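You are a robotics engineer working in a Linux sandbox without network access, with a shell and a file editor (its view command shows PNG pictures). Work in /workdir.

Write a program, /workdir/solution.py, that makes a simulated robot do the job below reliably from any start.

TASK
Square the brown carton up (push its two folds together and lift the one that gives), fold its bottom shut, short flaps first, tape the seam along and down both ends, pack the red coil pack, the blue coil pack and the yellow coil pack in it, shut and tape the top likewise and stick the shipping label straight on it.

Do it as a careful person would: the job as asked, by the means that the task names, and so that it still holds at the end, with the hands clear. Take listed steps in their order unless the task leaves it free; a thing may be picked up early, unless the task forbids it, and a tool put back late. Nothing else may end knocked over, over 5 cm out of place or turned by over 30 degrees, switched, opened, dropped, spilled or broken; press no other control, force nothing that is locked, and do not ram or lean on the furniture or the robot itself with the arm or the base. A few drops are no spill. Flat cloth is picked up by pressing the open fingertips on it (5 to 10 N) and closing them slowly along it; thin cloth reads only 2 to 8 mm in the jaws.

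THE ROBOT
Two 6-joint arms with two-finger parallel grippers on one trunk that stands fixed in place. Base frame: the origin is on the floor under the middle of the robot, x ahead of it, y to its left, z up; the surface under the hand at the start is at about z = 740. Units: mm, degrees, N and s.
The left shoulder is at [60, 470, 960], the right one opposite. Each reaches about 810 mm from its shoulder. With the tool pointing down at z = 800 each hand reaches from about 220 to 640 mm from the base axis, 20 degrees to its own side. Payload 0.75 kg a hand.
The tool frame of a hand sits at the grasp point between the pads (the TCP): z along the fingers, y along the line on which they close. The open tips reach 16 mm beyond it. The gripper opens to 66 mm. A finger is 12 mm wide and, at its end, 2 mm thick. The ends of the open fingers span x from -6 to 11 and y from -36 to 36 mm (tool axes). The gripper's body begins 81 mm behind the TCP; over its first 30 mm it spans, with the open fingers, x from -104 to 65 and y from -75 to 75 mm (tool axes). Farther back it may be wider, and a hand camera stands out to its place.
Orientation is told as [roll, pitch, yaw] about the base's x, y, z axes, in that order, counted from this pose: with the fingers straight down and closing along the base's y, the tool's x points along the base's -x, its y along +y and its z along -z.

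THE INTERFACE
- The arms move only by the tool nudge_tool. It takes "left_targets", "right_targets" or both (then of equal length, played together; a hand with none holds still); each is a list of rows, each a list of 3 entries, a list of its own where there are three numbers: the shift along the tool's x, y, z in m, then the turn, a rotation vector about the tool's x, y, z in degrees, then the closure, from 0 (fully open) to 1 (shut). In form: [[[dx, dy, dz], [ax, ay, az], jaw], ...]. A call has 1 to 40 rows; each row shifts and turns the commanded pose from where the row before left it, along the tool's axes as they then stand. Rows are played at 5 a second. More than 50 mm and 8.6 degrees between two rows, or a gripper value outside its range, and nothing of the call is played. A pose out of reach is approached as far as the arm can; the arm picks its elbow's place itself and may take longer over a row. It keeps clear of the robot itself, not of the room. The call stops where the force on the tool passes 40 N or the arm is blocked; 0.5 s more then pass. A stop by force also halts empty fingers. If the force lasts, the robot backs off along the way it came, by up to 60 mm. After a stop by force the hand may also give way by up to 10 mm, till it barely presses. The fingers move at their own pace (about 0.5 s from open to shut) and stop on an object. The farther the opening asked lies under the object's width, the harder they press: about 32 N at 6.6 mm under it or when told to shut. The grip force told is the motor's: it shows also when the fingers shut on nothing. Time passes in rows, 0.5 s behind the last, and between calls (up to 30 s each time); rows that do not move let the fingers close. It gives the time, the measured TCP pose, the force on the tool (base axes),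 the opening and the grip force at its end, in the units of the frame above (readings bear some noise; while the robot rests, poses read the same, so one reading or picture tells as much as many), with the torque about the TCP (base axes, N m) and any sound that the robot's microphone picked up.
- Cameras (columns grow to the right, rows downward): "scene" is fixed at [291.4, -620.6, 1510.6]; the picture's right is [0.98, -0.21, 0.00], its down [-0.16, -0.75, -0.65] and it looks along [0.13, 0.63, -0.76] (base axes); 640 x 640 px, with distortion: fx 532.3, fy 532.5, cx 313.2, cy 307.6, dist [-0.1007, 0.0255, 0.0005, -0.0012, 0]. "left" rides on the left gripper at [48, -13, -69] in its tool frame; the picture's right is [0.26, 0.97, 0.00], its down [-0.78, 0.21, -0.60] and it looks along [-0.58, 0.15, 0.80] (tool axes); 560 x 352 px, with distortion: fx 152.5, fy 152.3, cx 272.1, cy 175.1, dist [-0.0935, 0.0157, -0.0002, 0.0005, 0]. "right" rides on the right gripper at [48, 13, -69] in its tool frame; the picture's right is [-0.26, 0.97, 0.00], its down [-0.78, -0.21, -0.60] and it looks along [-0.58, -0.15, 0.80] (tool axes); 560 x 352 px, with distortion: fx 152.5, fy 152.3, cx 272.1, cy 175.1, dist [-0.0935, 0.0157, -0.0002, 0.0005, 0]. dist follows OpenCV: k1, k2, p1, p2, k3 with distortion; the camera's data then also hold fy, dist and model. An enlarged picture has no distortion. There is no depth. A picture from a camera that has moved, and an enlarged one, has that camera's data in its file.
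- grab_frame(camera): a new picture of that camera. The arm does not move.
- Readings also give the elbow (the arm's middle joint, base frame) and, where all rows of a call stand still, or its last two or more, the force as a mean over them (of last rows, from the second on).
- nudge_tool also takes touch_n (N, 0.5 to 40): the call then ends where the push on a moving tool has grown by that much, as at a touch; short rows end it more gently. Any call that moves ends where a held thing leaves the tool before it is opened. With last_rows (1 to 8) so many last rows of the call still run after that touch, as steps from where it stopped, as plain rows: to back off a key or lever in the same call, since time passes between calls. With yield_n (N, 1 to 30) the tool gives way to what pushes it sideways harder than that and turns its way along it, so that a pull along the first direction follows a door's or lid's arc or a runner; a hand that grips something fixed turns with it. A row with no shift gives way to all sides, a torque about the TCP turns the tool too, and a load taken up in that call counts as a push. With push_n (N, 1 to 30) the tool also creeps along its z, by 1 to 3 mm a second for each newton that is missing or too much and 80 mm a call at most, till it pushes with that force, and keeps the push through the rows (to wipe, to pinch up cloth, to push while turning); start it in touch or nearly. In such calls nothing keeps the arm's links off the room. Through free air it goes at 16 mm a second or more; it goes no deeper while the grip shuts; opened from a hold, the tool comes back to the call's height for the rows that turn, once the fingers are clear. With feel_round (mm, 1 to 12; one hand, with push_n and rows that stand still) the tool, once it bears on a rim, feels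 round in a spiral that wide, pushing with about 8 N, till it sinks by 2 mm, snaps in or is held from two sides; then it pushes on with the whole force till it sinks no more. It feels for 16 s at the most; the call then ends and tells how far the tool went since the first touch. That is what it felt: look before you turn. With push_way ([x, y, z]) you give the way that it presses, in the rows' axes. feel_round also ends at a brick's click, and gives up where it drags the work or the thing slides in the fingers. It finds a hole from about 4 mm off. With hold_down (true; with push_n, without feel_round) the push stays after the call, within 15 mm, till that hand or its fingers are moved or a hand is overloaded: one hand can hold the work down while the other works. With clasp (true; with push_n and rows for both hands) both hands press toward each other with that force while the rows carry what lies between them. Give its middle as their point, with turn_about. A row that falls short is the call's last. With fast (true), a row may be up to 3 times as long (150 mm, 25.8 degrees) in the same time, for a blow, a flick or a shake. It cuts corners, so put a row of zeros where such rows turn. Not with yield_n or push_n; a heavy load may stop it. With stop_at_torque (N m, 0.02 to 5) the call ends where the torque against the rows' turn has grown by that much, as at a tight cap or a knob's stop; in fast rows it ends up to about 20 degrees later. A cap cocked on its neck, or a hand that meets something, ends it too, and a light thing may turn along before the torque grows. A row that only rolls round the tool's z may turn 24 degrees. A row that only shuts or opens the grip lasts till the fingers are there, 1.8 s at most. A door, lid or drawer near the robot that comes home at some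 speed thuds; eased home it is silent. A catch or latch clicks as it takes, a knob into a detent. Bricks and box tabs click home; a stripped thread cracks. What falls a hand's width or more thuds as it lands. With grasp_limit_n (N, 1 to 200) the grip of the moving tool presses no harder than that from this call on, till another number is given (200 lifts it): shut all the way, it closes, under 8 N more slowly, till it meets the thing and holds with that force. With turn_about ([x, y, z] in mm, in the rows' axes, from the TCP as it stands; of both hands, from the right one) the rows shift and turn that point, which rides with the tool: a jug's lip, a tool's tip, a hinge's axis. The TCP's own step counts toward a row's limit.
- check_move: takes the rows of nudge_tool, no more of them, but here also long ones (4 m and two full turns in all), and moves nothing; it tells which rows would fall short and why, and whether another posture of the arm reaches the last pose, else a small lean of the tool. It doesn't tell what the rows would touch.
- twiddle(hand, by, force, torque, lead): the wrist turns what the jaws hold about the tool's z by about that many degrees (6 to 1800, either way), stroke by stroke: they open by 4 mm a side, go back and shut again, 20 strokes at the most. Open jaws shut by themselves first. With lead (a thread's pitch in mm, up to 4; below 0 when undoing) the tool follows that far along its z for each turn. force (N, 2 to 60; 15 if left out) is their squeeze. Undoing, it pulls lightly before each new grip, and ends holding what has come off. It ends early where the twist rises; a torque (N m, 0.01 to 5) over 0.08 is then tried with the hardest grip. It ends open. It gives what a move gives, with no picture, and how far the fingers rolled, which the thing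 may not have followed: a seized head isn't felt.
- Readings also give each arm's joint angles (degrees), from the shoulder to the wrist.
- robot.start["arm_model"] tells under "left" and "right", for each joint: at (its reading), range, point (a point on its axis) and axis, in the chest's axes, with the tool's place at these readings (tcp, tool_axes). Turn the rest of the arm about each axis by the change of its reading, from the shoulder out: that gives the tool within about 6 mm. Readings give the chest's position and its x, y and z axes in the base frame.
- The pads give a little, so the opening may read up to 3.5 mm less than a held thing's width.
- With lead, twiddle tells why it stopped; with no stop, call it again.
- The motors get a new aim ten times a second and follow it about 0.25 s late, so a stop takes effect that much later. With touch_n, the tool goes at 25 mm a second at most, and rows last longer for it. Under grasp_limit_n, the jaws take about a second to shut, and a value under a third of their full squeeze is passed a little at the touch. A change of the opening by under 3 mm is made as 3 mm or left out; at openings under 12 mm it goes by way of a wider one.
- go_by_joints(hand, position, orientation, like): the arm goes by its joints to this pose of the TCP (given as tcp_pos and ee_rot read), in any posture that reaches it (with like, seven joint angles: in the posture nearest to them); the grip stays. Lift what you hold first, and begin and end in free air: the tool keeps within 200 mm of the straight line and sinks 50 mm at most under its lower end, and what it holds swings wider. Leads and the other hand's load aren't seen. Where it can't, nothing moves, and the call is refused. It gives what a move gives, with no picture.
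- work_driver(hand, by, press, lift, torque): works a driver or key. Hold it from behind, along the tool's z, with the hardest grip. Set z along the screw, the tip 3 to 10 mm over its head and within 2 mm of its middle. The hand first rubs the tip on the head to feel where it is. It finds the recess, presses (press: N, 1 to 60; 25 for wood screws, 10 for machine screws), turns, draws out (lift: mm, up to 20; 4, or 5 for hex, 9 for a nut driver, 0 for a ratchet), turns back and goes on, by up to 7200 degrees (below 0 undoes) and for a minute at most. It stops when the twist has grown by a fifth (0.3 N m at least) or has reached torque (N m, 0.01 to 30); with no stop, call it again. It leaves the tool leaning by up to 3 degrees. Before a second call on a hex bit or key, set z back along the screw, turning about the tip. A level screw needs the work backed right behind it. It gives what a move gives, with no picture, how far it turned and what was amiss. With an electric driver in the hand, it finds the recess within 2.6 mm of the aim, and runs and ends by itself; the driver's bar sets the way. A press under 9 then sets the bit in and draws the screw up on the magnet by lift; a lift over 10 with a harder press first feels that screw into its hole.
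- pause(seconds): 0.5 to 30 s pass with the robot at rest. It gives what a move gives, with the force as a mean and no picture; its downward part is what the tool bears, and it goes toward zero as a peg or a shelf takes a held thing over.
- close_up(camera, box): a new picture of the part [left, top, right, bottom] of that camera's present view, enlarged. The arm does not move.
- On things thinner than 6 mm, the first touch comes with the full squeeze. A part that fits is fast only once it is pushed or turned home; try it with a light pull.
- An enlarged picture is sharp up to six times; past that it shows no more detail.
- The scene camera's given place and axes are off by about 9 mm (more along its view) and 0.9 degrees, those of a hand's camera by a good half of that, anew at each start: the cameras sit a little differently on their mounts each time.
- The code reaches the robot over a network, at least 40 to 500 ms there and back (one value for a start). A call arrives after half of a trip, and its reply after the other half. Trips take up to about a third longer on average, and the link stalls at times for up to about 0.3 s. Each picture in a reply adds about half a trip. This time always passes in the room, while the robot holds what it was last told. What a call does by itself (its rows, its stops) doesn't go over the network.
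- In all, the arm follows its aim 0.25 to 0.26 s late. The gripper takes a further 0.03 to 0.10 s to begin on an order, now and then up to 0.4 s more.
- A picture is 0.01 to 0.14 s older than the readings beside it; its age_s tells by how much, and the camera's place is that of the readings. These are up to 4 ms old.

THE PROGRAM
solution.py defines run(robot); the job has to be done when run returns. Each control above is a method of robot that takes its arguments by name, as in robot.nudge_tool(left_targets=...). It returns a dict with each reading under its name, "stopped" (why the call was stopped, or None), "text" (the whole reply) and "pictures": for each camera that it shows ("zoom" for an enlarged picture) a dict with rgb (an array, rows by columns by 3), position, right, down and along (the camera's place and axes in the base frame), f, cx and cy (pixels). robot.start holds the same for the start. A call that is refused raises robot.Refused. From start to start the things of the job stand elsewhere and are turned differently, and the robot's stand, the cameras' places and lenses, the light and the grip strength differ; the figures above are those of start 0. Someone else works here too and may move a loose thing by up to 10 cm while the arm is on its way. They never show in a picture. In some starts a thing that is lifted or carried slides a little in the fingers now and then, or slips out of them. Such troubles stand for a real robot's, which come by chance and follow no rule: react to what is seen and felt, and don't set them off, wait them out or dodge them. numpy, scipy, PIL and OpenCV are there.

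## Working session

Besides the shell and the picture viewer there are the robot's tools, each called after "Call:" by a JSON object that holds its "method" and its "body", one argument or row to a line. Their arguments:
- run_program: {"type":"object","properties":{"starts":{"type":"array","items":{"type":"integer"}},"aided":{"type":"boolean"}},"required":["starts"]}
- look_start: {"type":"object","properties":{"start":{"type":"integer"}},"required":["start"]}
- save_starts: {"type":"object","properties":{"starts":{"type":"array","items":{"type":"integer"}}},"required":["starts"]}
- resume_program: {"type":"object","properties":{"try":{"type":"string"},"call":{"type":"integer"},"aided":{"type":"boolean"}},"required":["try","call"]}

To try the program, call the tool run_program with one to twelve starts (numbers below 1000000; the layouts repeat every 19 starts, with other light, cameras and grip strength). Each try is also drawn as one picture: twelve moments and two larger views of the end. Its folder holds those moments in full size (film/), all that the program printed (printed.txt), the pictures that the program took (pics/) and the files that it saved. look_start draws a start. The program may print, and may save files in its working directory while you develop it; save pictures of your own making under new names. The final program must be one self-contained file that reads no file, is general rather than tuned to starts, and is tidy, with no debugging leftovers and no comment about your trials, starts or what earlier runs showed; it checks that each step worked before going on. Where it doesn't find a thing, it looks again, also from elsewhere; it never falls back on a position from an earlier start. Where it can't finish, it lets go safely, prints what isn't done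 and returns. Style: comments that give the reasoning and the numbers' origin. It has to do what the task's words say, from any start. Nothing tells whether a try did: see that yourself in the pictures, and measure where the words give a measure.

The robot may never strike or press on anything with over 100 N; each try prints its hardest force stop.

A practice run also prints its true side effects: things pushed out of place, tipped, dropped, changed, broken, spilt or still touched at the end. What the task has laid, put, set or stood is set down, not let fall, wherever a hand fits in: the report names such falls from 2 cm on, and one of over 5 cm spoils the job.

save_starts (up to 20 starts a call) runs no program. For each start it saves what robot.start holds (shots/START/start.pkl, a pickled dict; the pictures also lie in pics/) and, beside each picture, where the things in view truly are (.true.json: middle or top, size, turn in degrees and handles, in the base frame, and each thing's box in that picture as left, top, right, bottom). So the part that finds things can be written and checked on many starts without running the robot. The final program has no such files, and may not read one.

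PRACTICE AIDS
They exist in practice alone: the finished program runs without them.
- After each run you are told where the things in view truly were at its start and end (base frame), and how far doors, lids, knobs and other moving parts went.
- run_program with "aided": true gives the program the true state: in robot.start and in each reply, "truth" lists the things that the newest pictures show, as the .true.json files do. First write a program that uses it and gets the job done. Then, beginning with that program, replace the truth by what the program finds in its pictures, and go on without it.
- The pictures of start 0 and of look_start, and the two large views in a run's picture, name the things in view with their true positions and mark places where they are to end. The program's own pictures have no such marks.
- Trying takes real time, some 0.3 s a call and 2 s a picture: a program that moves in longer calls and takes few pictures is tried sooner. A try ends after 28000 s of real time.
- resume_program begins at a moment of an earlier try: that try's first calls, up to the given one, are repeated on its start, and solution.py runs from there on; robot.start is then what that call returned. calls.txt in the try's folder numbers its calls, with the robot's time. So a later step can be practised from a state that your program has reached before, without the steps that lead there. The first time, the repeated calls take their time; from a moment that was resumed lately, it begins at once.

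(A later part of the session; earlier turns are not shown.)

```bash
cd /workdir && cat parts/80_job.py
```

```text
# ----------------------------------------------------------------------------------- the job

# Each thing in the middle of the part of the table where the search for it begins, the masks that
# it is known by, and the hand on whose side it lies.
Sought = namedtuple('Sought', 'thing masks hand')
SOUGHT = {'gun': Sought(GUN.moved(400, -560, -90), gun_masks, 'right'),
          'label': Sought(LABEL.moved(600, -290, 0), label_masks, 'right'),
          **{colour: Sought(PACK.moved(390, 220, 0), partial(pack_masks, colour=colour), 'left') for colour in COLOURS},
          'tray': Sought(TRAY, tray_masks, 'left')}
TRIES = 4
FACING = range(-100, -79, 5)                   # the carton's yaws with a long wall toward the robot


class Job:
    def __init__(self, robot):
        self.body = Body(robot)
        self.room = self.body.room
        self.things = {}
        self.handle_width = self.gun_home = None
        self.views = []                        # the last pictures of the carton
        self.or_else = []                      # how else it may stand, if a step was broken off

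    @property
    def carton(self):
        return self.things['carton']

    def note(self, name, thing):
        self.things[name] = thing
        self.room.things[name] = thing.bulk()
        return thing

    def locate(self, name, near, span, turn, views=(), hand=None):
        """Find a thing within `span` mm and `turn` degrees of `near`: in the given views, else from above,
        else from other sides and farther round."""
        masks, hand = SOUGHT[name].masks, hand or SOUGHT[name].hand
        thing = find(near, views, masks, span, turn) if views else None
        for distance, least, side in ((280, 0, None), (300, 20, 180), (360, 20, 90), (360, 20, 270)):
            if thing is None:
                view = self.body.look_at(hand, near.shape(), distance, range(least, 55, 15), side)
                thing = find(near, [view], masks, span, turn)
                span, turn = max(span, 200), max(turn, 60)
        if thing is None:
            raise Trouble(f'the {name} is not to be seen')
        return self.note(name, thing)

    def calibration_views(self, hand, target):
        """Seven pictures of the target from postures that differ as much as they can."""
        body = self.body
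        postures = body.viewpoints(hand, target, 340, (10, 20, 30, 40))[0]
        postures = postures[(postures[:, 4] > 0) & (np.abs(postures[:, [3, 5]]).max(1) < 125)]
        if len(postures) < 7:
            raise Trouble(f'the {hand} camera cannot get round the carton')
        chosen = [body.arms[hand].aim]
        for _ in range(7):
            gaps = np.linalg.norm((postures[:, None] - chosen) * vec(2, 2, 2, 1, 1.5, 0.7), axis=2)
            chosen.append(postures[gaps.min(1).argmax()])
        views, waiting = [], chosen[1:]
        while waiting:
            waiting.sort(key=lambda q: np.abs(q - body.arms[hand].aim).sum())
            body.travel(hand, waiting.pop(0))
            views.append(body.look(hand))
        return views

    def stand_back(self, hand):
        """Raise a hand on its own side, looking down on that side of the table."""
        self.body.approach(hand, [Pose(vec(400, -330 * SIDE[hand], 1060), FINGERS_DOWN)])

    def survey(self):
        """Learn the robot's errors on the flat carton, then find the other things and the free table."""
        body = self.body
        views = [body.view(camera, picture) for camera, picture in body.robot.start['pictures'].items()]
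        self.stand_back('right')
        for _ in range(3):
            scores = [view.mask('card') - 2.0 * view.mask('table') for view in views]
            carton = search(Carton(420, -170, -90, wall=2), views, scores, 220, 50)[0]
            views = []
            for hand in HANDS:
                views += self.calibration_views(hand, carton.point(-120 if hand == 'left' else 40, 0, 0))
                self.stand_back(hand)
                views.append(body.look(hand))
            views.append(body.look('scene'))
            errors, carton, agreement = calibrate(views, carton)
            if np.mean(np.greater(agreement, 50)) > 0.85:
                break
            # The carton was moved meanwhile, or is not where it was thought to be.
            views = [body.look(camera) for camera in (*HANDS, 'scene')]
        else:
            raise Trouble('the flat carton is not to be seen')
        body.adopt(errors)
        self.note('carton', carton)
        for name in ('gun', 'label', *COLOURS):
            thing, _, hand = SOUGHT[name]
            self.locate(name, thing, 240, 45, [view for view in views if view.camera in (hand, 'scene')])
        packs = np.mean([(pack.x, pack.y, pack.yaw) for pack in map(self.things.get, COLOURS)], 0)
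        self.locate('tray', TRAY.moved(*packs), 60, 10, [view for view in views if view.camera != 'right'])
        self.room.map_table(views)

    def measure(self, *expected):
        """Look at the carton from above and from both ends, and take note of its place and its hinges' angles.
        Of several ways that it is expected to stand, the one counts that fits best."""
        body, expected = self.body, expected or [self.carton]
        self.room.things['carton'] = sum((carton.bulk() for carton in expected), Boxes())
        free = [hand for hand, arm in body.arms.items() if not arm.holds]
        shape, yaw = expected[0].shape(), expected[0].yaw
        for span, aside in ((0, 20), (130, -20), (200, 50)):
            self.views = [body.look_at(free[-1], shape, 390, (0, 12, 24)),
                          body.look_at(free[-1], shape, 390, (35, 45, 55), yaw - aside),
                          body.look_at(free[0], shape, 390, (25, 35, 45, 55), yaw + 180 + aside)]
            fits = [find_carton(carton, self.views, self.room, reach) for carton in expected for reach in {0, span}]
            found, share = max(fits, key=lambda fit: fit[1])
            if share > 0.75:
                self.or_else = []
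                return self.note('carton', found)
        raise Trouble('the carton does not look as it should')

    def approach(self, run, name='carton'):
        """Bring the hands to the first poses of their runs, and make sure that nobody has moved the
        thing meanwhile: then a camera would see the table where it is thought to be."""
        for hand, poses in run.items():
            self.body.approach(hand, poses)
        points = self.things[name].shape().samples(25)
        for view in map(self.body.look, (*run, 'scene')):
            if view.read(ndimage.binary_erosion(view.mask('table'), iterations=4), points).mean() > 0.05:
                raise Trouble(f'the {name} has been moved')

    # ------------------------------------------------------------------------ squaring it up

    def grip_gun(self):
        """Take the lying gun's handle between the fingers."""
        body = self.body
        gun = self.locate('gun', self.things['gun'], 130, 40)
        self.approach({'right': [gun_pick(gun, 90, opening=OPEN), gun_pick(gun)]}, 'gun')
        body.go('right', gun_pick(gun, 30))
        body.go('right', gun_pick(gun), step=8, settle=1)
        self.handle_width = body.grip('right', 0)
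        if not 14 < self.handle_width < 28:
            raise Trouble("the fingers missed the gun's handle")
        self.gun_home = self.gun_home or gun
        return gun

    def release_gun(self, gun):
        self.body.grip('right', 54)
        self.body.go('right', gun_pick(gun, 110))
        found = self.locate('gun', gun, 130, 40, [self.body.look('right')])
        if np.linalg.norm(found.centre - gun.centre) > 25 or abs(found.yaw - gun.yaw) > 15:
            raise Trouble('the gun does not lie where it was to')

    def slide_gun(self, target):
        gun = self.grip_gun()
        self.body.go('right', gun_pick(target, 1), step=8, turn=3, settle=1)
        self.release_gun(target)

    def move_gun_aside(self):
        self.slide_gun(gun_berth(self.room, self.gun_home or self.things['gun'], self.carton))

    def drag_carton(self):
        """Drag the flat carton to where both hands have room to square it and to take it up."""
        def runs(carton):
            return [*squaring_runs(carton), clasp_runs(opened(carton), BOTTOM_UP, 0)]

        body = self.body
        candidates = stands(self.room, self.carton, FACING, runs)
        for _ in range(3 if self.carton.wall < 10 else 0):
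            carton = self.carton
            target = best_stand(candidates, carton)
            here, there = (room_for(self.room, runs(c), HERE)[0] for c in (carton, target))
            if here > min(there - 5, 10):
                return
            self.approach({'right': [carton_presser(carton, 70), carton_presser(carton), carton_presser(target)]})
            body.go('right', carton_presser(carton, 8))
            body.right.push = (-Z * 8, FINGERTIP)
            body.go('right', carton_presser(carton), step=4, settle=3)
            body.right.push = (unit(target.centre - carton.centre) * 3 - Z * 8, FINGERTIP)
            body.go('right', carton_presser(target), step=6, turn=2, settle=1)
            body.relax()
            body.go('right', carton_presser(target, 12), step=3)
            body.go('right', carton_presser(target, 70))
            self.measure(target)

    def square(self):
        """Push the folds together till the right one gives, and swing it up and well past the right angle."""
        self.drag_carton()
        body, carton, start = self.body, self.carton, self.carton.wall
        if 79 < start < 100:
            return
        self.approach(squaring_runs(carton)[0])
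        for gap, step in ((8, 10), (-7, 3)):
            body.move({'left': [fold_stop(carton, gap, -2)], 'right': [fold_lifter(carton, start, gap, -3)]}, step=step)
        body.right.push = (-carton.along * 12, TIP_EDGE)
        body.move({hand: [arm.goal] for hand, arm in body.arms.items()}, settle=3)
        # Each hand was sent 7 mm into its fold and is held back by that much; the rest is the carton's own shift.
        left, right = (arm.offset @ carton.along for arm in body.arms.values())
        if not 4 < right - left < 26:
            raise Trouble('the fingers are not on the folds')
        carton = carton.moved(*carton.point((left + right) / 2, 0, 0)[:2], carton.yaw)
        # (angle to reach, N toward the hinge, N round it). Pressing toward the hinge keeps the fingers in the
        # fold and the carton on the table; the left hand leans away from its wall, and leaves before it is met.
        for end, inward, onward in ((12, 16, 0), (30, 10, 0), (50, 8, 0), (72, 8, 0), (90, 6, 0), (110, 5, 0), (126, 4, 3), (OVERBENT, 3, 5)):
            if end > start:
                walls = np.linspace(start, end, 6)[1:]
                spoke = about(2, carton.yaw) @ about(1, -walls[2])
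                body.right.push = (spoke @ vec(-inward, 0, onward), TIP_EDGE)
                paths = {'right': [fold_lifter(carton, wall) for wall in walls]}
                if end == 50:
                    paths['left'] = [fold_stop(carton, -2, 0, lean) for lean in np.linspace(16, 30, 5)]
                if end == 90:
                    body.go('left', fold_stop(carton, 25, 30, 30), fold_stop(carton, 145, 190, 30))
                body.move(paths, step=6)
                if body.right.offset @ spoke[:, 0] < -9:
                    raise Trouble('the fingers slipped off the fold')
                start = end
        body.pause(10)                         # the creases take a few seconds to set
        body.relax()
        body.go('right', *(fold_lifter(carton, wall) for wall in range(130, 84, -5)), step=8)
        body.shift('right', carton.along * 90 + Z * 20)
        if not 79 < self.measure(opened(carton)).wall < 100:
            raise Trouble('the carton is not square')

    def tumble(self, tumble, after):
        """Give the carton a quarter turn in the air, and set it down as `after`."""
        body, before = self.body, self.carton
        coming, leaving = clasp_runs(before, tumble, 0), clasp_runs(after, tumble, 1)
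        self.approach({hand: coming[hand] + leaving[hand][::-1] for hand in HANDS})
        start, end = before.centre, after.centre
        for gap, step in ((14, 12), (0, 8)):
            body.move(both(clasp, (tumble, start, before.yaw, 0, gap)), step=step)
        for hand, arm in body.arms.items():
            arm.push = (-SIDE[hand] * heading((before.yaw + after.yaw) / 2) * 10 + Z * 1.1, FINGERTIP)
        body.move(both(clasp, (tumble, start, before.yaw)), settle=4)
        if abs((body.right.offset - body.left.offset) @ before.along) > 12:
            raise Trouble('the fingers are not on the end walls')
        self.or_else = [after]
        # At 915 the flaps' tips swing clear of the table.
        way = [(at_height(start, max(start[2] + 30, 880)), before.yaw, 0)]
        way += [(at_height(start + (end - start) * t, 915 if t < 1 else max(end[2] + 30, 860)), before.yaw + (after.yaw - before.yaw) * t, t)
                for t in np.linspace(0, 1, 7)[1:]]
        body.move(both(clasp, *((tumble, *stage) for stage in way)), step=10, turn=4)
        body.move(both(clasp, (tumble, end - Z * 4, after.yaw, 1)), step=6, settle=1)
        body.relax()
        body.move(both(clasp, (tumble, end, after.yaw, 1, 12), (tumble, end + Z * 70, after.yaw, 1, 25)), step=8)
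        self.measure(after)

    def stand_bottom_up(self):
        def runs(carton):
            return [clasp_runs(carton, BOTTOM_UP, 1), *folding_runs(carton)]

        if self.carton.lying:
            standing = Carton(0, 0, 0, lying=False, wall=self.carton.wall)
            self.tumble(BOTTOM_UP, best_stand(stands(self.room, standing, (-90, -80), runs), self.carton))
        self.true_up()

    # ------------------------------------------------------------------------ shutting an end

    def true_up(self):
        """Squeeze the standing sleeve across its longer diagonal. A few degrees out of square,
        the short flaps would catch on the long ones."""
        body = self.body
        for _ in range(3):
            carton, squared = self.carton, replace(self.carton, wall=91)
            if carton.wall > 87.5:
                return
            self.approach(both(corner_cradle, (carton, 45, 60), (carton, 30), (squared,)))
            body.move(both(corner_cradle, (carton, 30)))
            body.move(both(corner_cradle, (squared,)), step=5, settle=4)
            body.move(both(corner_cradle, (squared, 25)), step=5)
            body.move(both(corner_cradle, (squared, 45, 60)))
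            self.measure(squared)
        raise Trouble('the carton does not stay square')

    def crease(self):
        """Bend both short flaps in as far as they go, and hold them there. They spring back to about 72 degrees."""
        body, carton = self.body, self.bring(FACING, folding_runs)
        self.approach(folding_runs(carton)[0])
        body.move(both(short_flap, (carton, 0, 8)), step=15)
< truncated lines 275-341 >
..., step=8)
        for before, after in itertools.pairwise(way):
            for hand, arm in body.arms.items():
                arm.push = (-SIDE[hand] * heading((before.yaw + after.yaw) / 2) * 6, FINGERTIP)
            body.move(both(squeeze, (after,)), step=10, turn=4, settle=3 * (before is way[0]))
        body.relax()
        body.move(both(squeeze, (way[-1], 15), (way[-1], 20, 60)))
        self.measure(way[-1])

    def bring(self, yaws, runs_for, cargo=(), avoid=Boxes()):
        """Slide the carton to where there is room for runs_for(carton), unless it stands there."""
        for slack in (3, 6, 9):
            here = min(room_for(self.room, runs_for(self.carton), HERE, cargo), room_for_carton(self.room, self.carton, HERE, avoid))[0]
            there, stops = (here, ()) if here > 10 else best_slide(self.room, self.carton, yaws, runs_for, cargo, avoid)
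            if here > there - slack:
                break
            self.slide(*stops)
        return self.carton

    # -------------------------------------------------------------------------------- taping

    def weigh_gun(self):
        """See how the gun lies in the hand, and have the arm allow for it. Returns its swing and slide."""
        arm, hold = self.body.right, find_held_gun(self.body.look('right'))
        if hold is None or arm.width < 14:
            raise Trouble('the gun is not in the hand')
        held = gun_in_hand(*hold)
        arm.load, arm.cargo = (GUN_WEIGHT, held.p + held.R @ GUN_BALANCE), gun_cargo(held)
        return hold

    def take_gun(self):
        """Lift the gun and let it swing down in the fingers. It stops at about 53 degrees from the level,
        so tilting the hand adds to the swing."""
        body, gun = self.body, self.grip_gun()
        del self.room.things['gun']
        body.right.holds, body.right.load = 'gun', (GUN_WEIGHT / 2, FINGERTIP)
        body.go('right', *(gun_raised(gun, angle) for angle in (15, 30, 45)), step=12)
        body.right.load = (GUN_WEIGHT, Z * 110)
        tilt = 0
        for _ in range(4):
            body.go('right', gun_raised(gun, 50, 80, tilt), step=15, turn=3, settle=3)
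            missing = GUN_SWING - self.weigh_gun()[0]
            if missing < 3:
                break
            tilt = min(tilt + missing, 45)
        body.go('right', gun_raised(gun, 50, 80))

    def put_gun(self):
        """Stand the gun on its nose and lay it down about that, where it lay."""
        body, gun = self.body, self.things['gun']
        tilt = max(self.weigh_gun()[0] - 55, 0)
        body.approach('right', [gun_raised(gun, 55, 70), gun_raised(gun, 55, 0, tilt), gun_pick(gun)])
        body.go('right', gun_raised(gun, 55, 15, tilt), step=12)
        body.right.load = (GUN_WEIGHT / 2, FINGERTIP)
        body.go('right', *(gun_raised(gun, angle, 0, tilt * angle / 55) for angle in (55, 45, 35, 25, 15, 6)), step=8)
        body.right.unload()
        body.go('right', gun_pick(gun), step=5, settle=2)
        self.note('gun', gun)
        self.release_gun(gun)

    def tape(self):
        """Run the gun up the right end, along the seam and down the left end, and cut. The left hand holds
        the flaps shut until the tape does, and then the carton."""
        body, carton = self.body, self.carton
        self.approach(taping_runs(carton)[0])
        roller = Roller(body, carton, self.weigh_gun(), self.handle_width)
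        body.go('left', flap_holder(carton, 40), step=6)
        for up, force in ((3, 4), (0, 8)):
            body.left.push = (-Z * force, FINGERTIP)
            body.go('left', flap_holder(carton, up), step=6, settle=2)
        if abs(body.left.offset[2]) > 14:
            raise Trouble('the fingers do not hold the flaps shut')
        roller.climb()
        roller.go(-50, ON_TOP, -18, (2, 7), 2, trim=Y)
        body.left.push = NO_FORCE
        body.shift('left', Z * 15, step=5)
        body.shift('left', Z * 25 + carton.across * 40 - carton.along * 20)
        self.note('carton', replace(carton, flaps=SHUT))
        body.approach('left', taping_runs(carton)[1]['left'])
        body.go('left', carton_holder(carton, 0), step=8)
        body.left.push = (-Z * 7, FINGERTIP)
        body.shift('left', 0, settle=3)
        roller.finish()
        body.relax()
        body.shift('left', Z * 80 + Y * 40)
        body.go('right', roller.pose(ON_WALL + 32, 62, -40), roller.pose(0, 82, -20), step=20)

    def seal(self):
        if is_taped(self.carton, self.views):
            return
        self.bring(range(-55, -14, 5), taping_runs, [('right', gun_cargo(gun_in_hand(GUN_SWING)))])
        self.take_gun()
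        self.tape()
        self.put_gun()
        if not is_taped(self.measure(), self.views):
            raise Trouble('the tape does not cover the seam and both ends')

    def return_gun(self):
        """Slide the gun back to where it was found, with the carton clear of that place and of the way to the label."""
        to_label = swept_by('right', peeling_run(self.things['label'])[:3:2], UPRIGHT + TOP + 15)
        self.bring(range(-100, -29, 10), labelling_runs, avoid=self.gun_home.bulk() + to_label)
        self.slide_gun(self.gun_home)

    # ------------------------------------------------------------------------------- packing

    def lay_on_side(self):
        """The first of two quarter turns from bottom up to top up."""
        def runs(carton):
            return [clasp_runs(carton, BACK_DOWN, 1), clasp_runs(carton, TOP_UP, 0)]

        if not self.carton.lying:
            self.bring(FACING, lambda carton: [clasp_runs(carton, BACK_DOWN, 0)])
            lying = Carton(0, 0, 0, flaps=SHUT)
            self.tumble(BACK_DOWN, best_stand(stands(self.room, lying, (-90, -80), runs), self.carton))

    def stand_upright(self):
        """The second: to a place that leaves room to hand the packs over."""
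        def runs(carton):
            return [clasp_runs(carton, TOP_UP, 1), *packing_runs(carton)]

        if not self.carton.lying:
            return
        upright = Carton(0, 0, 0, lying=False, other_flaps=SHUT)
        candidates = stands(self.room, upright, (-90, -80), runs)
        options = [best_stand(candidates, upright.moved(380, y, -90), 0.1) for y in (-160, -220, -280)]
        self.tumble(TOP_UP, max(options, key=lambda carton: min(relay_spot(self.room.supposing('carton', carton))[0], 10)))

    def take_pack(self, hand, colour):
        body, arm = self.body, self.body.arms[hand]
        pack = self.locate(colour, self.things[colour], 130, 40, hand=hand)
        self.approach(packing_run(hand, pack.centre, pack.axes, 70), colour)
        # The open fingers have only 6 mm to spare on each side, hence a second look from close by.
        pack = find(pack, [body.look(hand)], SOUGHT[colour].masks, 8, 6) or pack
        body.go(hand, pack_grip(pack.centre, pack.axes, 35), step=10, settle=1)
        body.go(hand, shifted(pack_grip(pack.centre, pack.axes), -at_height(arm.offset, 0)), step=8, settle=1)
        if not 46 < body.grip(hand, 0) < 60:
            raise Trouble(f'the fingers missed the {colour} pack')
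        del self.room.things[colour]
        tool = arm.goal
        held = Pose(tool.R.T @ (pack.centre - tool.p), tool.R.T @ pack.axes)
        arm.holds, arm.load, arm.cargo = colour, (PACK_WEIGHT, held.p), cargo_balls(PACK.body.placed(held.p, held.R), 27)
        body.go(hand, pack_grip(pack.centre, pack.axes, 70), step=15)

    def set_pack_down(self, hand, centre, axes, height):
        """Lower the held pack till it stands, and let go."""
        body, arm = self.body, self.body.arms[hand]
        above, near, down = (pack_grip(centre, axes, up) for up in (height, 20, -3))
        body.go(hand, near, step=12, settle=1)
        lack = -at_height(arm.offset, 0)
        body.go(hand, shifted(down, lack), step=6, settle=2)
        if arm.offset[2] > 16 or arm.width < 40:
            raise Trouble('a pack has not gone down')
        arm.unload()
        body.grip(hand, OPEN)
        body.go(hand, above, step=15)

    def park_pack(self, hand):
        """Set the held pack down where both hands reach it."""
        colour, spot = self.body.arms[hand].holds, relay_spot(self.room)[1]
        self.body.approach(hand, [pack_grip(spot.centre, spot.axes, up) for up in (70, 0)])
        self.set_pack_down(hand, spot.centre, spot.axes, 70)
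        self.note(colour, spot)

    def pack(self, colour):
        """The left hand alone reaches the tray and the right alone the carton's floor, so the pack goes by way of the table."""
        if colour not in self.room.things:
            return
        pack = self.things[colour]
        self.bring(FACING, packing_runs)
        if room_for(self.room, [packing_run('right', pack.centre, pack.axes, 70)], HERE, but=(colour, 'tray'))[0] < 0:
            self.take_pack('left', colour)
            self.park_pack('left')
            self.stand_back('left')
        self.take_pack('right', colour)
        slot = pack_slot(self.carton, SLOTS[colour])
        self.approach({'right': [pack_grip(*slot, up) for up in (170, 60, 0)]})
        self.set_pack_down('right', *slot, 170)
        self.measure()

    # ----------------------------------------------------------------------------- labelling

    def take_label(self):
        """Pinch the end that overhangs the feeder, and peel the label up and back off its backing."""
        body = self.body
        if body.right.holds:
            return
        label = self.locate('label', self.things['label'], 130, 40)
        _, before, astride, *peeling = run = peeling_run(label)
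        self.approach({'right': run}, 'label')
        body.go('right', before, step=10, settle=1)
        body.go('right', shifted(astride, -body.right.offset), step=5, settle=1)
        body.grip('right', 0)
        body.go('right', *peeling, step=5, settle=1)
        view = body.look('right')
        if view.read(view.light > BRIGHT[0], label.shape().samples(15)).mean() > 0.5:
            raise Trouble('the label is still on its feeder')
        body.right.holds, body.right.cargo = 'label', cargo_balls(block(0, -20, 65, (LABEL_WIDTH, 60, 100)))

    def lay_label(self, place):
        """The label hangs from the fingers. Its far end is touched down first, and the rest laid round that."""
        body = self.body
        body.go('right', label_grip(place, -3, 100, 40, 0), step=10, settle=2)
        at = partial(label_grip, place.moved(*(place.centre - body.right.offset)[:2], place.yaw), pitch=40)
        body.go('right', *(at(LABEL_LENGTH / 2 - math.sqrt(98 ** 2 - up ** 2), up, opening=0) for up in (75, 55, 30, 4)), step=4, settle=1)
        body.right.unload()
        body.go('right', at(-41, 6, opening=8), settle=3)
        body.go('right', at(-90, 7, opening=8), step=3)
        body.go('right', at(-100, 50, opening=8))

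    def stick_label(self):
        if self.body.right.holds:
            self.approach(labelling_runs(self.carton)[0])
            self.lay_label(label_place(self.carton))

    def press_label(self):
        """Smooth the label down with both fingertips, along its middle and along its edges, and see that it lies straight."""
        body, label = self.body, label_place(self.carton)
        for opening in (16, 54):
            wiper = partial(label_wiper, label, opening=opening)
            body.approach('right', [wiper(45, 40), wiper(-48, 0)])
            body.go('right', wiper(45, 4), step=8)
            body.right.push = (-Z * 6, TIP_EDGE)
            body.go('right', wiper(45, 0), settle=4)
            body.go('right', wiper(-48, 0), step=5, settle=2)
            body.relax()
            body.go('right', wiper(-48, 15), step=3)
            body.go('right', wiper(-48, 45))
        label = label_place(self.measure())
        found = find(label, self.views, partial(label_masks, z=label.z), 40, 20)
        if found is None or abs(found.yaw - label.yaw) > 5:
            raise Trouble('the label is not seen straight on the carton')

    # ------------------------------------------------------------------------- the whole job

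    def withdraw(self):
        for hand in HANDS:
            self.stand_back(hand)

    def recover(self):
        """After a step has gone wrong: get the hands free, see how the carton stands, and put the gun or a pack down."""
        body = self.body
        body.relax()
        for hand, arm in body.arms.items():
            if arm.holds not in (None, 'label') and arm.width < 10:
                # It has slipped out, so it is to be sought below the hand.
                self.note(arm.holds, self.things[arm.holds].moved(*arm.tip[:2], self.things[arm.holds].yaw))
                arm.unload()
            with contextlib.suppress(Trouble):
                body.back_off(hand)
        self.withdraw()
        if 'carton' in self.things:
            self.measure(self.carton, *self.or_else)
        for hand, arm in body.arms.items():
            if arm.holds == 'gun':
                self.put_gun()
            elif arm.holds in COLOURS:
                self.park_pack(hand)

    def attempt(self, what, step):
        """Each step begins from what is seen, so it can be begun again."""
        for again in range(TRIES):
            try:
                if again:
                    self.recover()
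                step()
                return True
            except Trouble as trouble:
                print(f'{what}: {trouble}')
        return False

    def give_up(self):
        with contextlib.suppress(Trouble):
            self.recover()
            if self.body.right.holds == 'label':
                self.body.approach('right', [label_grip(self.things['label'], along, up, 40, 0) for along, up in ((-3, 130), (-41, 4))])
                self.lay_label(self.things['label'])
            self.withdraw()

    def steps(self):
        def shutting(end):
            return [(f"fold the {end}'s short flaps", self.crease), (f"fold the {end}'s long flaps", self.fold),
                    (f'tape the {end}', self.seal)]

        return [('find the things', self.survey), ('move the gun aside', self.move_gun_aside), ('square the carton up', self.square),
                ('stand it bottom up', self.stand_bottom_up), *shutting('bottom'),
                ('lay it on its side', self.lay_on_side), ('stand it upright', self.stand_upright),
                *((f'pack the {colour} pack', partial(self.pack, colour)) for colour in COLOURS), *shutting('top'),
                ('put the gun back', self.return_gun), ('take the label', self.take_label), ('stick it on', self.stick_label),
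                ('press it down', self.press_label), ('take the hands away', self.withdraw)]


def run(robot):
    job = Job(robot)
    steps = job.steps()
    for done, (what, step) in enumerate(steps):
        if not job.attempt(what, step):
            job.give_up()
            print('Not done:', '; '.join(what for what, _ in steps[done:]))
            return
    print('The carton is packed, taped and labelled.')
```

```bash
cd /workdir && sed -n 272,343p parts/80_job.py
```

```text
        body, carton = self.body, self.bring(FACING, folding_runs)
        self.approach(folding_runs(carton)[0])
        body.move(both(short_flap, (carton, 0, 8)), step=15)
        for start, end, force in ((0, 50, 2), (50, 95, 2.5), (95, 120, 4)):
            for hand, arm in body.arms.items():
                arm.push = ((-SIDE[hand] * carton.along * cos(end) - Z * sin(end)) * force, FINGERTIP)
            body.move(both(short_flap, *((carton, angle) for angle in np.linspace(start, end, 4))), step=8, settle=1)
        body.pause(8)
        body.relax()
        body.move(both(short_flap, *((carton, angle, 8) for angle in np.linspace(120, 36, 5))), step=12)
        body.move({hand: [shifted(arm.goal, Z * 50 + SIDE[hand] * carton.along * 60)] for hand, arm in body.arms.items()})
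        if min(self.measure(replace(carton, flaps=(72, 72, 0, 0))).flaps[:2]) < 58:
            raise Trouble('a short flap is not creased')

    def pinch_flap(self, hand, angle):
        body = self.body
        body.go(hand, long_flap(hand, self.carton, angle, 0, 50), step=12)
        if body.grip(hand, 0) < 1.2:
            raise Trouble('the fingers missed a long flap')

    def bend_flap(self, hand, start, end, force):
        arm = self.body.arms[hand]
        arm.push = (-Z * force, FINGERTIP)
        angles = np.linspace(start, end, int(abs(end - start)) // 7 + 2)
        self.body.go(hand, *(long_flap(hand, self.carton, angle) for angle in angles), step=6, turn=3)
        if arm.width < 1.2 or np.linalg.norm(arm.offset) > 22:
            raise Trouble('a long flap does not follow the fingers')

    def fold(self):
        """Fold the long flaps over the short ones. Those stand up far enough to jam them, so the right
        hand holds them down until the far flap has them covered."""
        body, carton = self.body, self.bring(FACING, folding_runs)
        near, far = np.clip(carton.flaps[2:], 0, 50)
        _, wedging, pinching = folding_runs(carton)
        if far < 20:
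            self.approach({**wedging, 'left': pinching['left']})
            body.go('right', wedge(carton, 12, 50), step=15)
            body.grip('right', OPEN)
            body.right.push = (-Z * 2, FINGERTIP)
            body.go('right', wedge(carton, -18), step=4, settle=2)
        else:
            self.approach({'left': [long_flap('left', carton, far, 60, 50), *pinching['left']]})
        self.pinch_flap('left', far)
        self.bend_flap('left', far, 60, 3)
        if far < 20:
            body.right.push = NO_FORCE
            body.go('right', wedge(carton, -18, 40), wedge(carton, 100, 40), step=15)
        self.bend_flap('left', 60, CREASED, 3)
        body.approach('right', [long_flap('right', carton, near, 60, 50), *pinching['right']])
        self.pinch_flap('right', near)
        self.bend_flap('right', near, 52, 3)
        self.bend_flap('left', CREASED, 48, 1)    # out of the way of the right hand's lower finger
        self.bend_flap('right', 52, CREASED, 4)
        body.pause(6)
        body.relax()
        for state in ((50, 0, 0), (46, 0, 25), (46, 60, 25)):
            body.move(both(long_flap, (carton, *state)), step=10, settle=1)
        if min(self.measure(replace(carton, flaps=LOOSE)).flaps[2:]) < 20:
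            raise Trouble('a long flap is not creased')

    def slide(self, *stops):
        """Slide the standing carton through the stops between the hands. They are slippery, so it follows
        only along its length or turning on the spot."""
        body, way = self.body, [self.carton]
        for stop in stops:
            begin, end = ((carton.x, carton.y, carton.yaw) for carton in (way[-1], stop))
            way += [stop.moved(*place) for place in np.linspace(begin, end, int(abs(end[2] - begin[2])) // 15 + 2)[1:]]
        self.approach({hand: squeeze_runs(way[0])[hand] + [squeeze(hand, carton) for carton in way] for hand in HANDS})
        body.move(both(squeeze, (way[0], 15)))
        body.move(both(squeeze, (way[0],)), step=8)
        for before, after in itertools.pairwise(way):
            for hand, arm in body.arms.items():
```

```bash
cd /workdir && cat parts/60_motion.py
```

```text
# ------------------------------------------------------------------------------------ moving

# The joints are springs with friction, so each aim is led by what the joint will lag: its load over its
# stiffness (N m per radian), and its friction (degrees) in the way it last moved. The robot carries
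# only 71 % of its own weight by itself, and the shoulder's friction grows with its load.
STIFFNESS = vec(200, 80, 155, 46, 107, 22)
FRICTION = vec(0.13, 0.3, 0.45, 0.2, 0.25, 0.2)
FRICTION_BY_LOAD = vec(0, 0.12, 0, 0, 0, 0)
UNCARRIED = 0.29
ROW_SHIFT, ROW_TURN, ROWS = 48, 8.4, 40        # just under what a row and a call of nudge_tool may hold
CLEAR_FIELD = 10                               # a hand camera sees freely to 20 degrees either side of this angle to the tool's z
NO_FORCE = (np.zeros(3), FINGERTIP)


class Stopped(Trouble):
    """The robot ended a move early."""


class Arm:
    """One arm's aim. Postures are those of a flawless arm, poses true ones; `joints` and `read` are readings.

    `holds` names what it carries, `load` is that thing's (weight, centre in tool axes) and `cargo` its
    balls. `push` is the (force, point in tool axes) with which the arm is to press on the work.
    """

    def __init__(self, hand, reply):
        self.hand = hand
        self.errors = np.zeros(12)
        self.aim = np.delete(reply[f'{hand}_joint angles'], 2)
        self.lead = np.zeros(6)
        self.opening = OPEN
        self.push, self.pushing = NO_FORCE, np.zeros(3)
        self.command = None
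        self.unload()
        self.take(reply)

    def unload(self):
        self.holds, self.load, self.cargo = None, (0, FINGERTIP), np.zeros((0, 4))

    def take(self, reply):
        R = Rotation.from_euler('xyz', reply[f'{self.hand}_ee_rot'], degrees=True).as_matrix() @ FINGERS_DOWN
        self.read = Pose(vec(*reply[f'{self.hand}_tcp_pos']), R)
        self.width = reply[f'{self.hand}_gripper_width']
        self.joints = nearest_posture(self.hand, *self.read[:2], np.delete(reply[f'{self.hand}_joint angles'], 2))

    @property
    def goal(self):
        return Pose(*forward(self.hand, self.aim)[:2], self.opening)

    @property
    def pose(self):
        return true_pose(self.hand, self.joints, self.errors)

    @property
    def tip(self):
        pose = self.pose
        return pose.p + pose.R @ FINGERTIP

    @property
    def offset(self):
        """How far the fingertips are from their goal: what they touch is not quite where it was thought."""
        goal = self.goal
        return self.tip - goal.p - goal.R @ FINGERTIP

    def aim_where_it_is(self):
        self.aim, self.lead = nearest_posture(self.hand, *self.pose[:2], self.joints), np.zeros(6)
        self.push, self.pushing = NO_FORCE, np.zeros(3)

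    def balls(self, opening=None):
        return np.vstack([hand_balls(self.hand, self.width if opening is None else opening), self.cargo])

    def aim_at(self, posture):
        """Take a new aim; returns the pose to tell the robot so that the arm gets there."""
        self.lead = np.clip(self.lead + (posture - self.aim) / 0.25, -1, 1)
        self.aim = posture
        chain = forward(self.hand, posture)
        own = own_weight_torques(self.hand, chain)
        extra = (joint_torques(self.hand, chain, chain.p + chain.R @ self.load[1], Z * self.load[0])
                 + joint_torques(self.hand, chain, chain.p + chain.R @ self.push[1], self.pushing))
        lag = self.lead * (FRICTION + FRICTION_BY_LOAD * np.abs(own + extra)) + np.degrees((UNCARRIED * own + extra) / STIFFNESS)
        return Pose(*forward(self.hand, joints_for(self.hand, posture, self.errors) + lag)[:2], self.opening)


class Body:
    """The robot: its two arms, its cameras and its ears."""

    def __init__(self, robot):
        self.robot = robot
        pictures = robot.start['pictures']
        self.arms = {hand: Arm(hand, robot.start) for hand in HANDS}
        self.left, self.right = self.arms.values()
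        self.errors = np.zeros(len(ERROR_SPREAD))
        self.casts = {camera: colour_cast(picture['rgb']) for camera, picture in pictures.items()}
        self.mounts = {}
        for hand, arm in self.arms.items():
            camera = camera_pose(pictures[hand])
            self.mounts[hand] = Pose(arm.read.R.T @ (camera.p - arm.read.p), arm.read.R.T @ camera.R)
        self.room = Room(pictures['scene']['position'])
        self.heard = []

    def adopt(self, errors):
        self.errors = errors
        for hand, arm in self.arms.items():
            arm.errors = errors[ARM_ERRORS[hand]]
            arm.aim_where_it_is()

    def view(self, camera, picture):
        mount, joints = camera_pose(picture), None
        if camera in HANDS:
            pose, mount = mount, self.mounts[camera]
            R = pose.R @ mount.R.T
            joints = nearest_posture(camera, pose.p - R @ mount.p, R, self.arms[camera].joints)
        return View(camera, picture, mount, joints, self.casts[camera]).place(self.errors)

    def look(self, camera):
        return self.view(camera, self.robot.grab_frame(camera=camera)['pictures'][camera])

    def call(self, control, moving=(), **arguments):
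        try:
            reply = getattr(self.robot, control)(**arguments)
        except self.robot.Refused as refusal:
            reply = {'stopped': f'refused: {refusal}'}
        else:
            for arm in self.arms.values():
                arm.take(reply)
            self.heard += [sound.strip() for line in reply['text'].splitlines() if line.startswith('heard:')
                           for sound in line[6:].split(',')]
        if reply['stopped'] or 'out of reach' in reply['text']:
            for arm in moving:
                # After a stop by force the robot commands the pose it reads; otherwise it has to be set anew.
                arm.command = arm.read if 'now the measured one' in reply.get('text', '') else None
                arm.aim_where_it_is()
            raise Stopped(reply['stopped'] or 'a pose was out of reach')

    def pause(self, seconds):
        self.call('pause', seconds=seconds)

    def swing(self, arm, posture):
        """Go by the joints. This alone passes a straight wrist, and it makes the commanded pose known."""
        told = arm.aim_at(posture)
        self.call('go_by_joints', [arm], hand=arm.hand, position=told.p.tolist(),
                  orientation=Rotation.from_matrix(told.R @ FINGERS_DOWN).as_euler('xyz', degrees=True).tolist(),
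                  like=np.insert(joints_for(arm.hand, posture, arm.errors), 2, 0).tolist())
        arm.command = told

    def play(self, tracks):
        """Take the arms through equally long lists of (posture, opening), a row or more for each."""
        for arm in tracks:
            if arm.command is None:
                self.swing(arm, arm.aim)
        rows = {arm: [] for arm in tracks}
        count = len(next(iter(tracks.values())))
        for i, entries in enumerate(zip(*tracks.values())):
            told = {}
            for arm, (posture, arm.opening) in zip(tracks, entries):
                # A change of push is spread over the first five rows.
                arm.pushing = arm.pushing + (arm.push[0] - arm.pushing) / max(min(count, 5) - i, 1)
                told[arm] = arm.aim_at(posture)
            parts = max(rows_between(arm.command, pose, ROW_SHIFT, ROW_TURN) for arm, pose in told.items())
            for arm, pose in told.items():
                steps = [between(arm.command, pose, t) for t in np.linspace(0, 1, parts + 1)]
                rows[arm] += [[(a.R.T @ (b.p - a.p) / 1000).tolist(), turn_of(a.R.T @ b.R).tolist(), 1 - arm.opening / OPEN]
                              for a, b in zip(steps, steps[1:])]
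                arm.command = pose
        for first in range(0, len(rows[arm]), ROWS):
            self.call('nudge_tool', tracks, **{f'{arm.hand}_targets': rows[arm][first:first + ROWS] for arm in tracks})

    def move(self, paths, step=25, turn=5.5, settle=0):
        """Straight moves of one or both hands through lists of poses, by `step` mm and `turn` degrees a row."""
        arms = [self.arms[hand] for hand in paths]
        tracks = {arm: [(arm.aim, arm.opening)] for arm in arms}
        previous = [arm.goal for arm in arms]
        for poses in zip(*paths.values()):
            parts = max(rows_between(a, b, step, turn) for a, b in zip(previous, poses))
            for track, arm, a, b in zip(tracks.values(), arms, previous, poses):
                opening = track[-1][1] if b.opening is None else float(b.opening)
                for t in np.linspace(0, 1, parts + 1)[1:]:
                    posture = nearest_posture(arm.hand, *between(a, b, t)[:2], track[-1][0])
                    if np.abs(posture - track[-1][0]).max() > 70 or posture[2] < ELBOW_OFFSET + 8 \
                            or (np.clip(posture, *JOINT_RANGE) != posture).any():
                        raise Trouble(f'the {arm.hand} arm cannot follow its path')
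                    track.append((posture, opening))
            previous = poses
        self.play({arm: track[1:] + track[-1:] * settle for arm, track in tracks.items()})

    def go(self, hand, *poses, **pace):
        self.move({hand: poses}, **pace)

    def shift(self, hand, by, **pace):
        self.go(hand, shifted(self.arms[hand].goal, by), **pace)

    def grip(self, hand, opening):
        """Open or shut the fingers; with their delay they need four rows. Returns the width they reach."""
        self.go(hand, self.arms[hand].goal._replace(opening=opening), settle=3)
        return self.arms[hand].width

    def relax(self):
        """Have both hands stop pressing with their next move."""
        self.left.push = self.right.push = NO_FORCE

    def distance_for(self, hand, but=()):
        """Distance from the room and from the other arm, as a function of points."""
        other = self.right if hand == 'left' else self.left
        centres, radii = arm_balls(other.hand, other.aim, other.balls())

        def distance(points):
            apart = np.sqrt(np.maximum((points ** 2).sum(-1)[..., None] - 2 * points @ centres.T + (centres ** 2).sum(1), 0))
            return np.minimum(self.room.distance(points, but), (apart - radii).min(-1))
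        return distance

    def travel(self, hand, posture, opening=None):
        """A free move, round whatever is in the way; what is carried tilts by some 25 degrees at most.
        The fingers take their opening on the way."""
        arm = self.arms[hand]
        opening = arm.opening if opening is None else float(opening)
        route = find_route(hand, arm.aim, posture, arm.balls(max(opening, arm.width)), self.distance_for(hand),
                           0.45 if arm.holds else 2)
        track = []
        for a, b in zip(route, route[1:]):
            postures = np.linspace(a, b, int(np.abs((b - a) * vec(1.3, 1.3, 1.3, 1, 1, 1)).sum() / 11) + 2)
            if a[4] * b[4] < 0:
                enter, leave = np.clip((np.sign(a[4]) * vec(20, -20) - a[4]) / (b[4] - a[4]), 0, 1)
                track += [(q, opening) for q in np.linspace(a, a + (b - a) * enter, int(len(postures) * enter) + 2)]
                self.play({arm: track})
                self.swing(arm, a + (b - a) * leave)
                track, postures = [], np.linspace(arm.aim, b, int(len(postures) * (1 - leave)) + 2)
            track += [(q, opening) for q in postures[1:]]
        self.play({arm: track + track[-1:]})

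    def back_off(self, hand):
        """Let go of a flap or a handle, and draw the hand out of the work. What it carries is lifted straight up."""
        arm = self.arms[hand]
        points, radii = arm_balls(hand, arm.aim, arm.balls())
        if (self.distance_for(hand)(points) - radii).min() < CLEARANCE:
            if not arm.holds:
                self.grip(hand, min(arm.width + 24, OPEN))
                self.shift(hand, Z * 10 - arm.goal.R[:, 2] * 45, step=10)
            self.shift(hand, Z * 70, step=15)

    def approach(self, hand, poses):
        """Travel to the first of the poses, in the posture that suits all of them."""
        postures, room = room_along(hand, *stacked(poses))
        best = np.argmax(np.minimum(room, 15) - np.abs(postures[:, 0] - self.arms[hand].aim).sum(1) / 60)
        if room[best] < -20:
            raise Trouble(f'the {hand} arm does not reach the work')
        self.travel(hand, postures[best, 0], poses[0].opening)

    def viewpoints(self, hand, target, distance, slants):
        """Postures, clear of everything, from which the hand's camera sees the target past the fingers;
        `slants` are degrees from straight down. Also the cameras' bearings."""
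        grid = vec(*itertools.product(range(0, 360, 20), slants, range(0, 360, 30)))
        R = about(2, grid[:, 0]) @ about(1, grid[:, 1]) @ about(2, grid[:, 2]) @ FINGERS_DOWN
        camera = target - R[..., 2] * distance
        R = R @ about(1, CLEAR_FIELD)
        postures = inverse(hand, camera - R @ self.mounts[hand].p, R).reshape(-1, 6)
        bearings = np.tile(grid[:, 0], 2)
        usable = (room_in_joints(postures) > 8) & (np.abs(postures[:, 4]) > 25)
        postures, bearings = postures[usable], bearings[usable]
        points, radii = arm_balls(hand, postures, self.arms[hand].balls(OPEN))
        clear = (self.distance_for(hand)(points) - radii).min(1) > CLEARANCE + 5
        return postures[clear], bearings[clear]

    def look_at(self, hand, shape, distance, slants, side=None):
        """A picture of the shape from a handy viewpoint that shows most of it, if may be from the bearing `side`."""
        points = shape.samples(60)
        for slants in (slants, range(0, 70, 11)):
            postures, bearings = self.viewpoints(hand, points.mean(0), distance, slants)
            if len(postures):
                break
        else:
            raise Trouble(f'the {hand} camera has no place to look from')
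        tool = forward(hand, postures)
        seen = (points - tool.p[:, None]) @ tool.R - self.mounts[hand].p
        shown = np.abs(np.degrees(np.arctan2(-seen[..., 0], seen[..., 2])) - CLEAR_FIELD) < 20
        effort = np.abs(postures - self.arms[hand].aim).sum(1) / 10 - 100 * shown.mean(1)
        if side is not None:
            effort += np.abs(wrapped(bearings - side))
        self.travel(hand, postures[effort.argmin()])
        return self.look(hand)


def rows_between(a, b, step, turn):
    return max(1, math.ceil(max(np.linalg.norm(b.p - a.p) / step, np.linalg.norm(turn_of(a.R.T @ b.R)) / turn) - 1e-6))


def stacked(poses):
    return np.array([pose.p for pose in poses]), np.array([pose.R for pose in poses])
```

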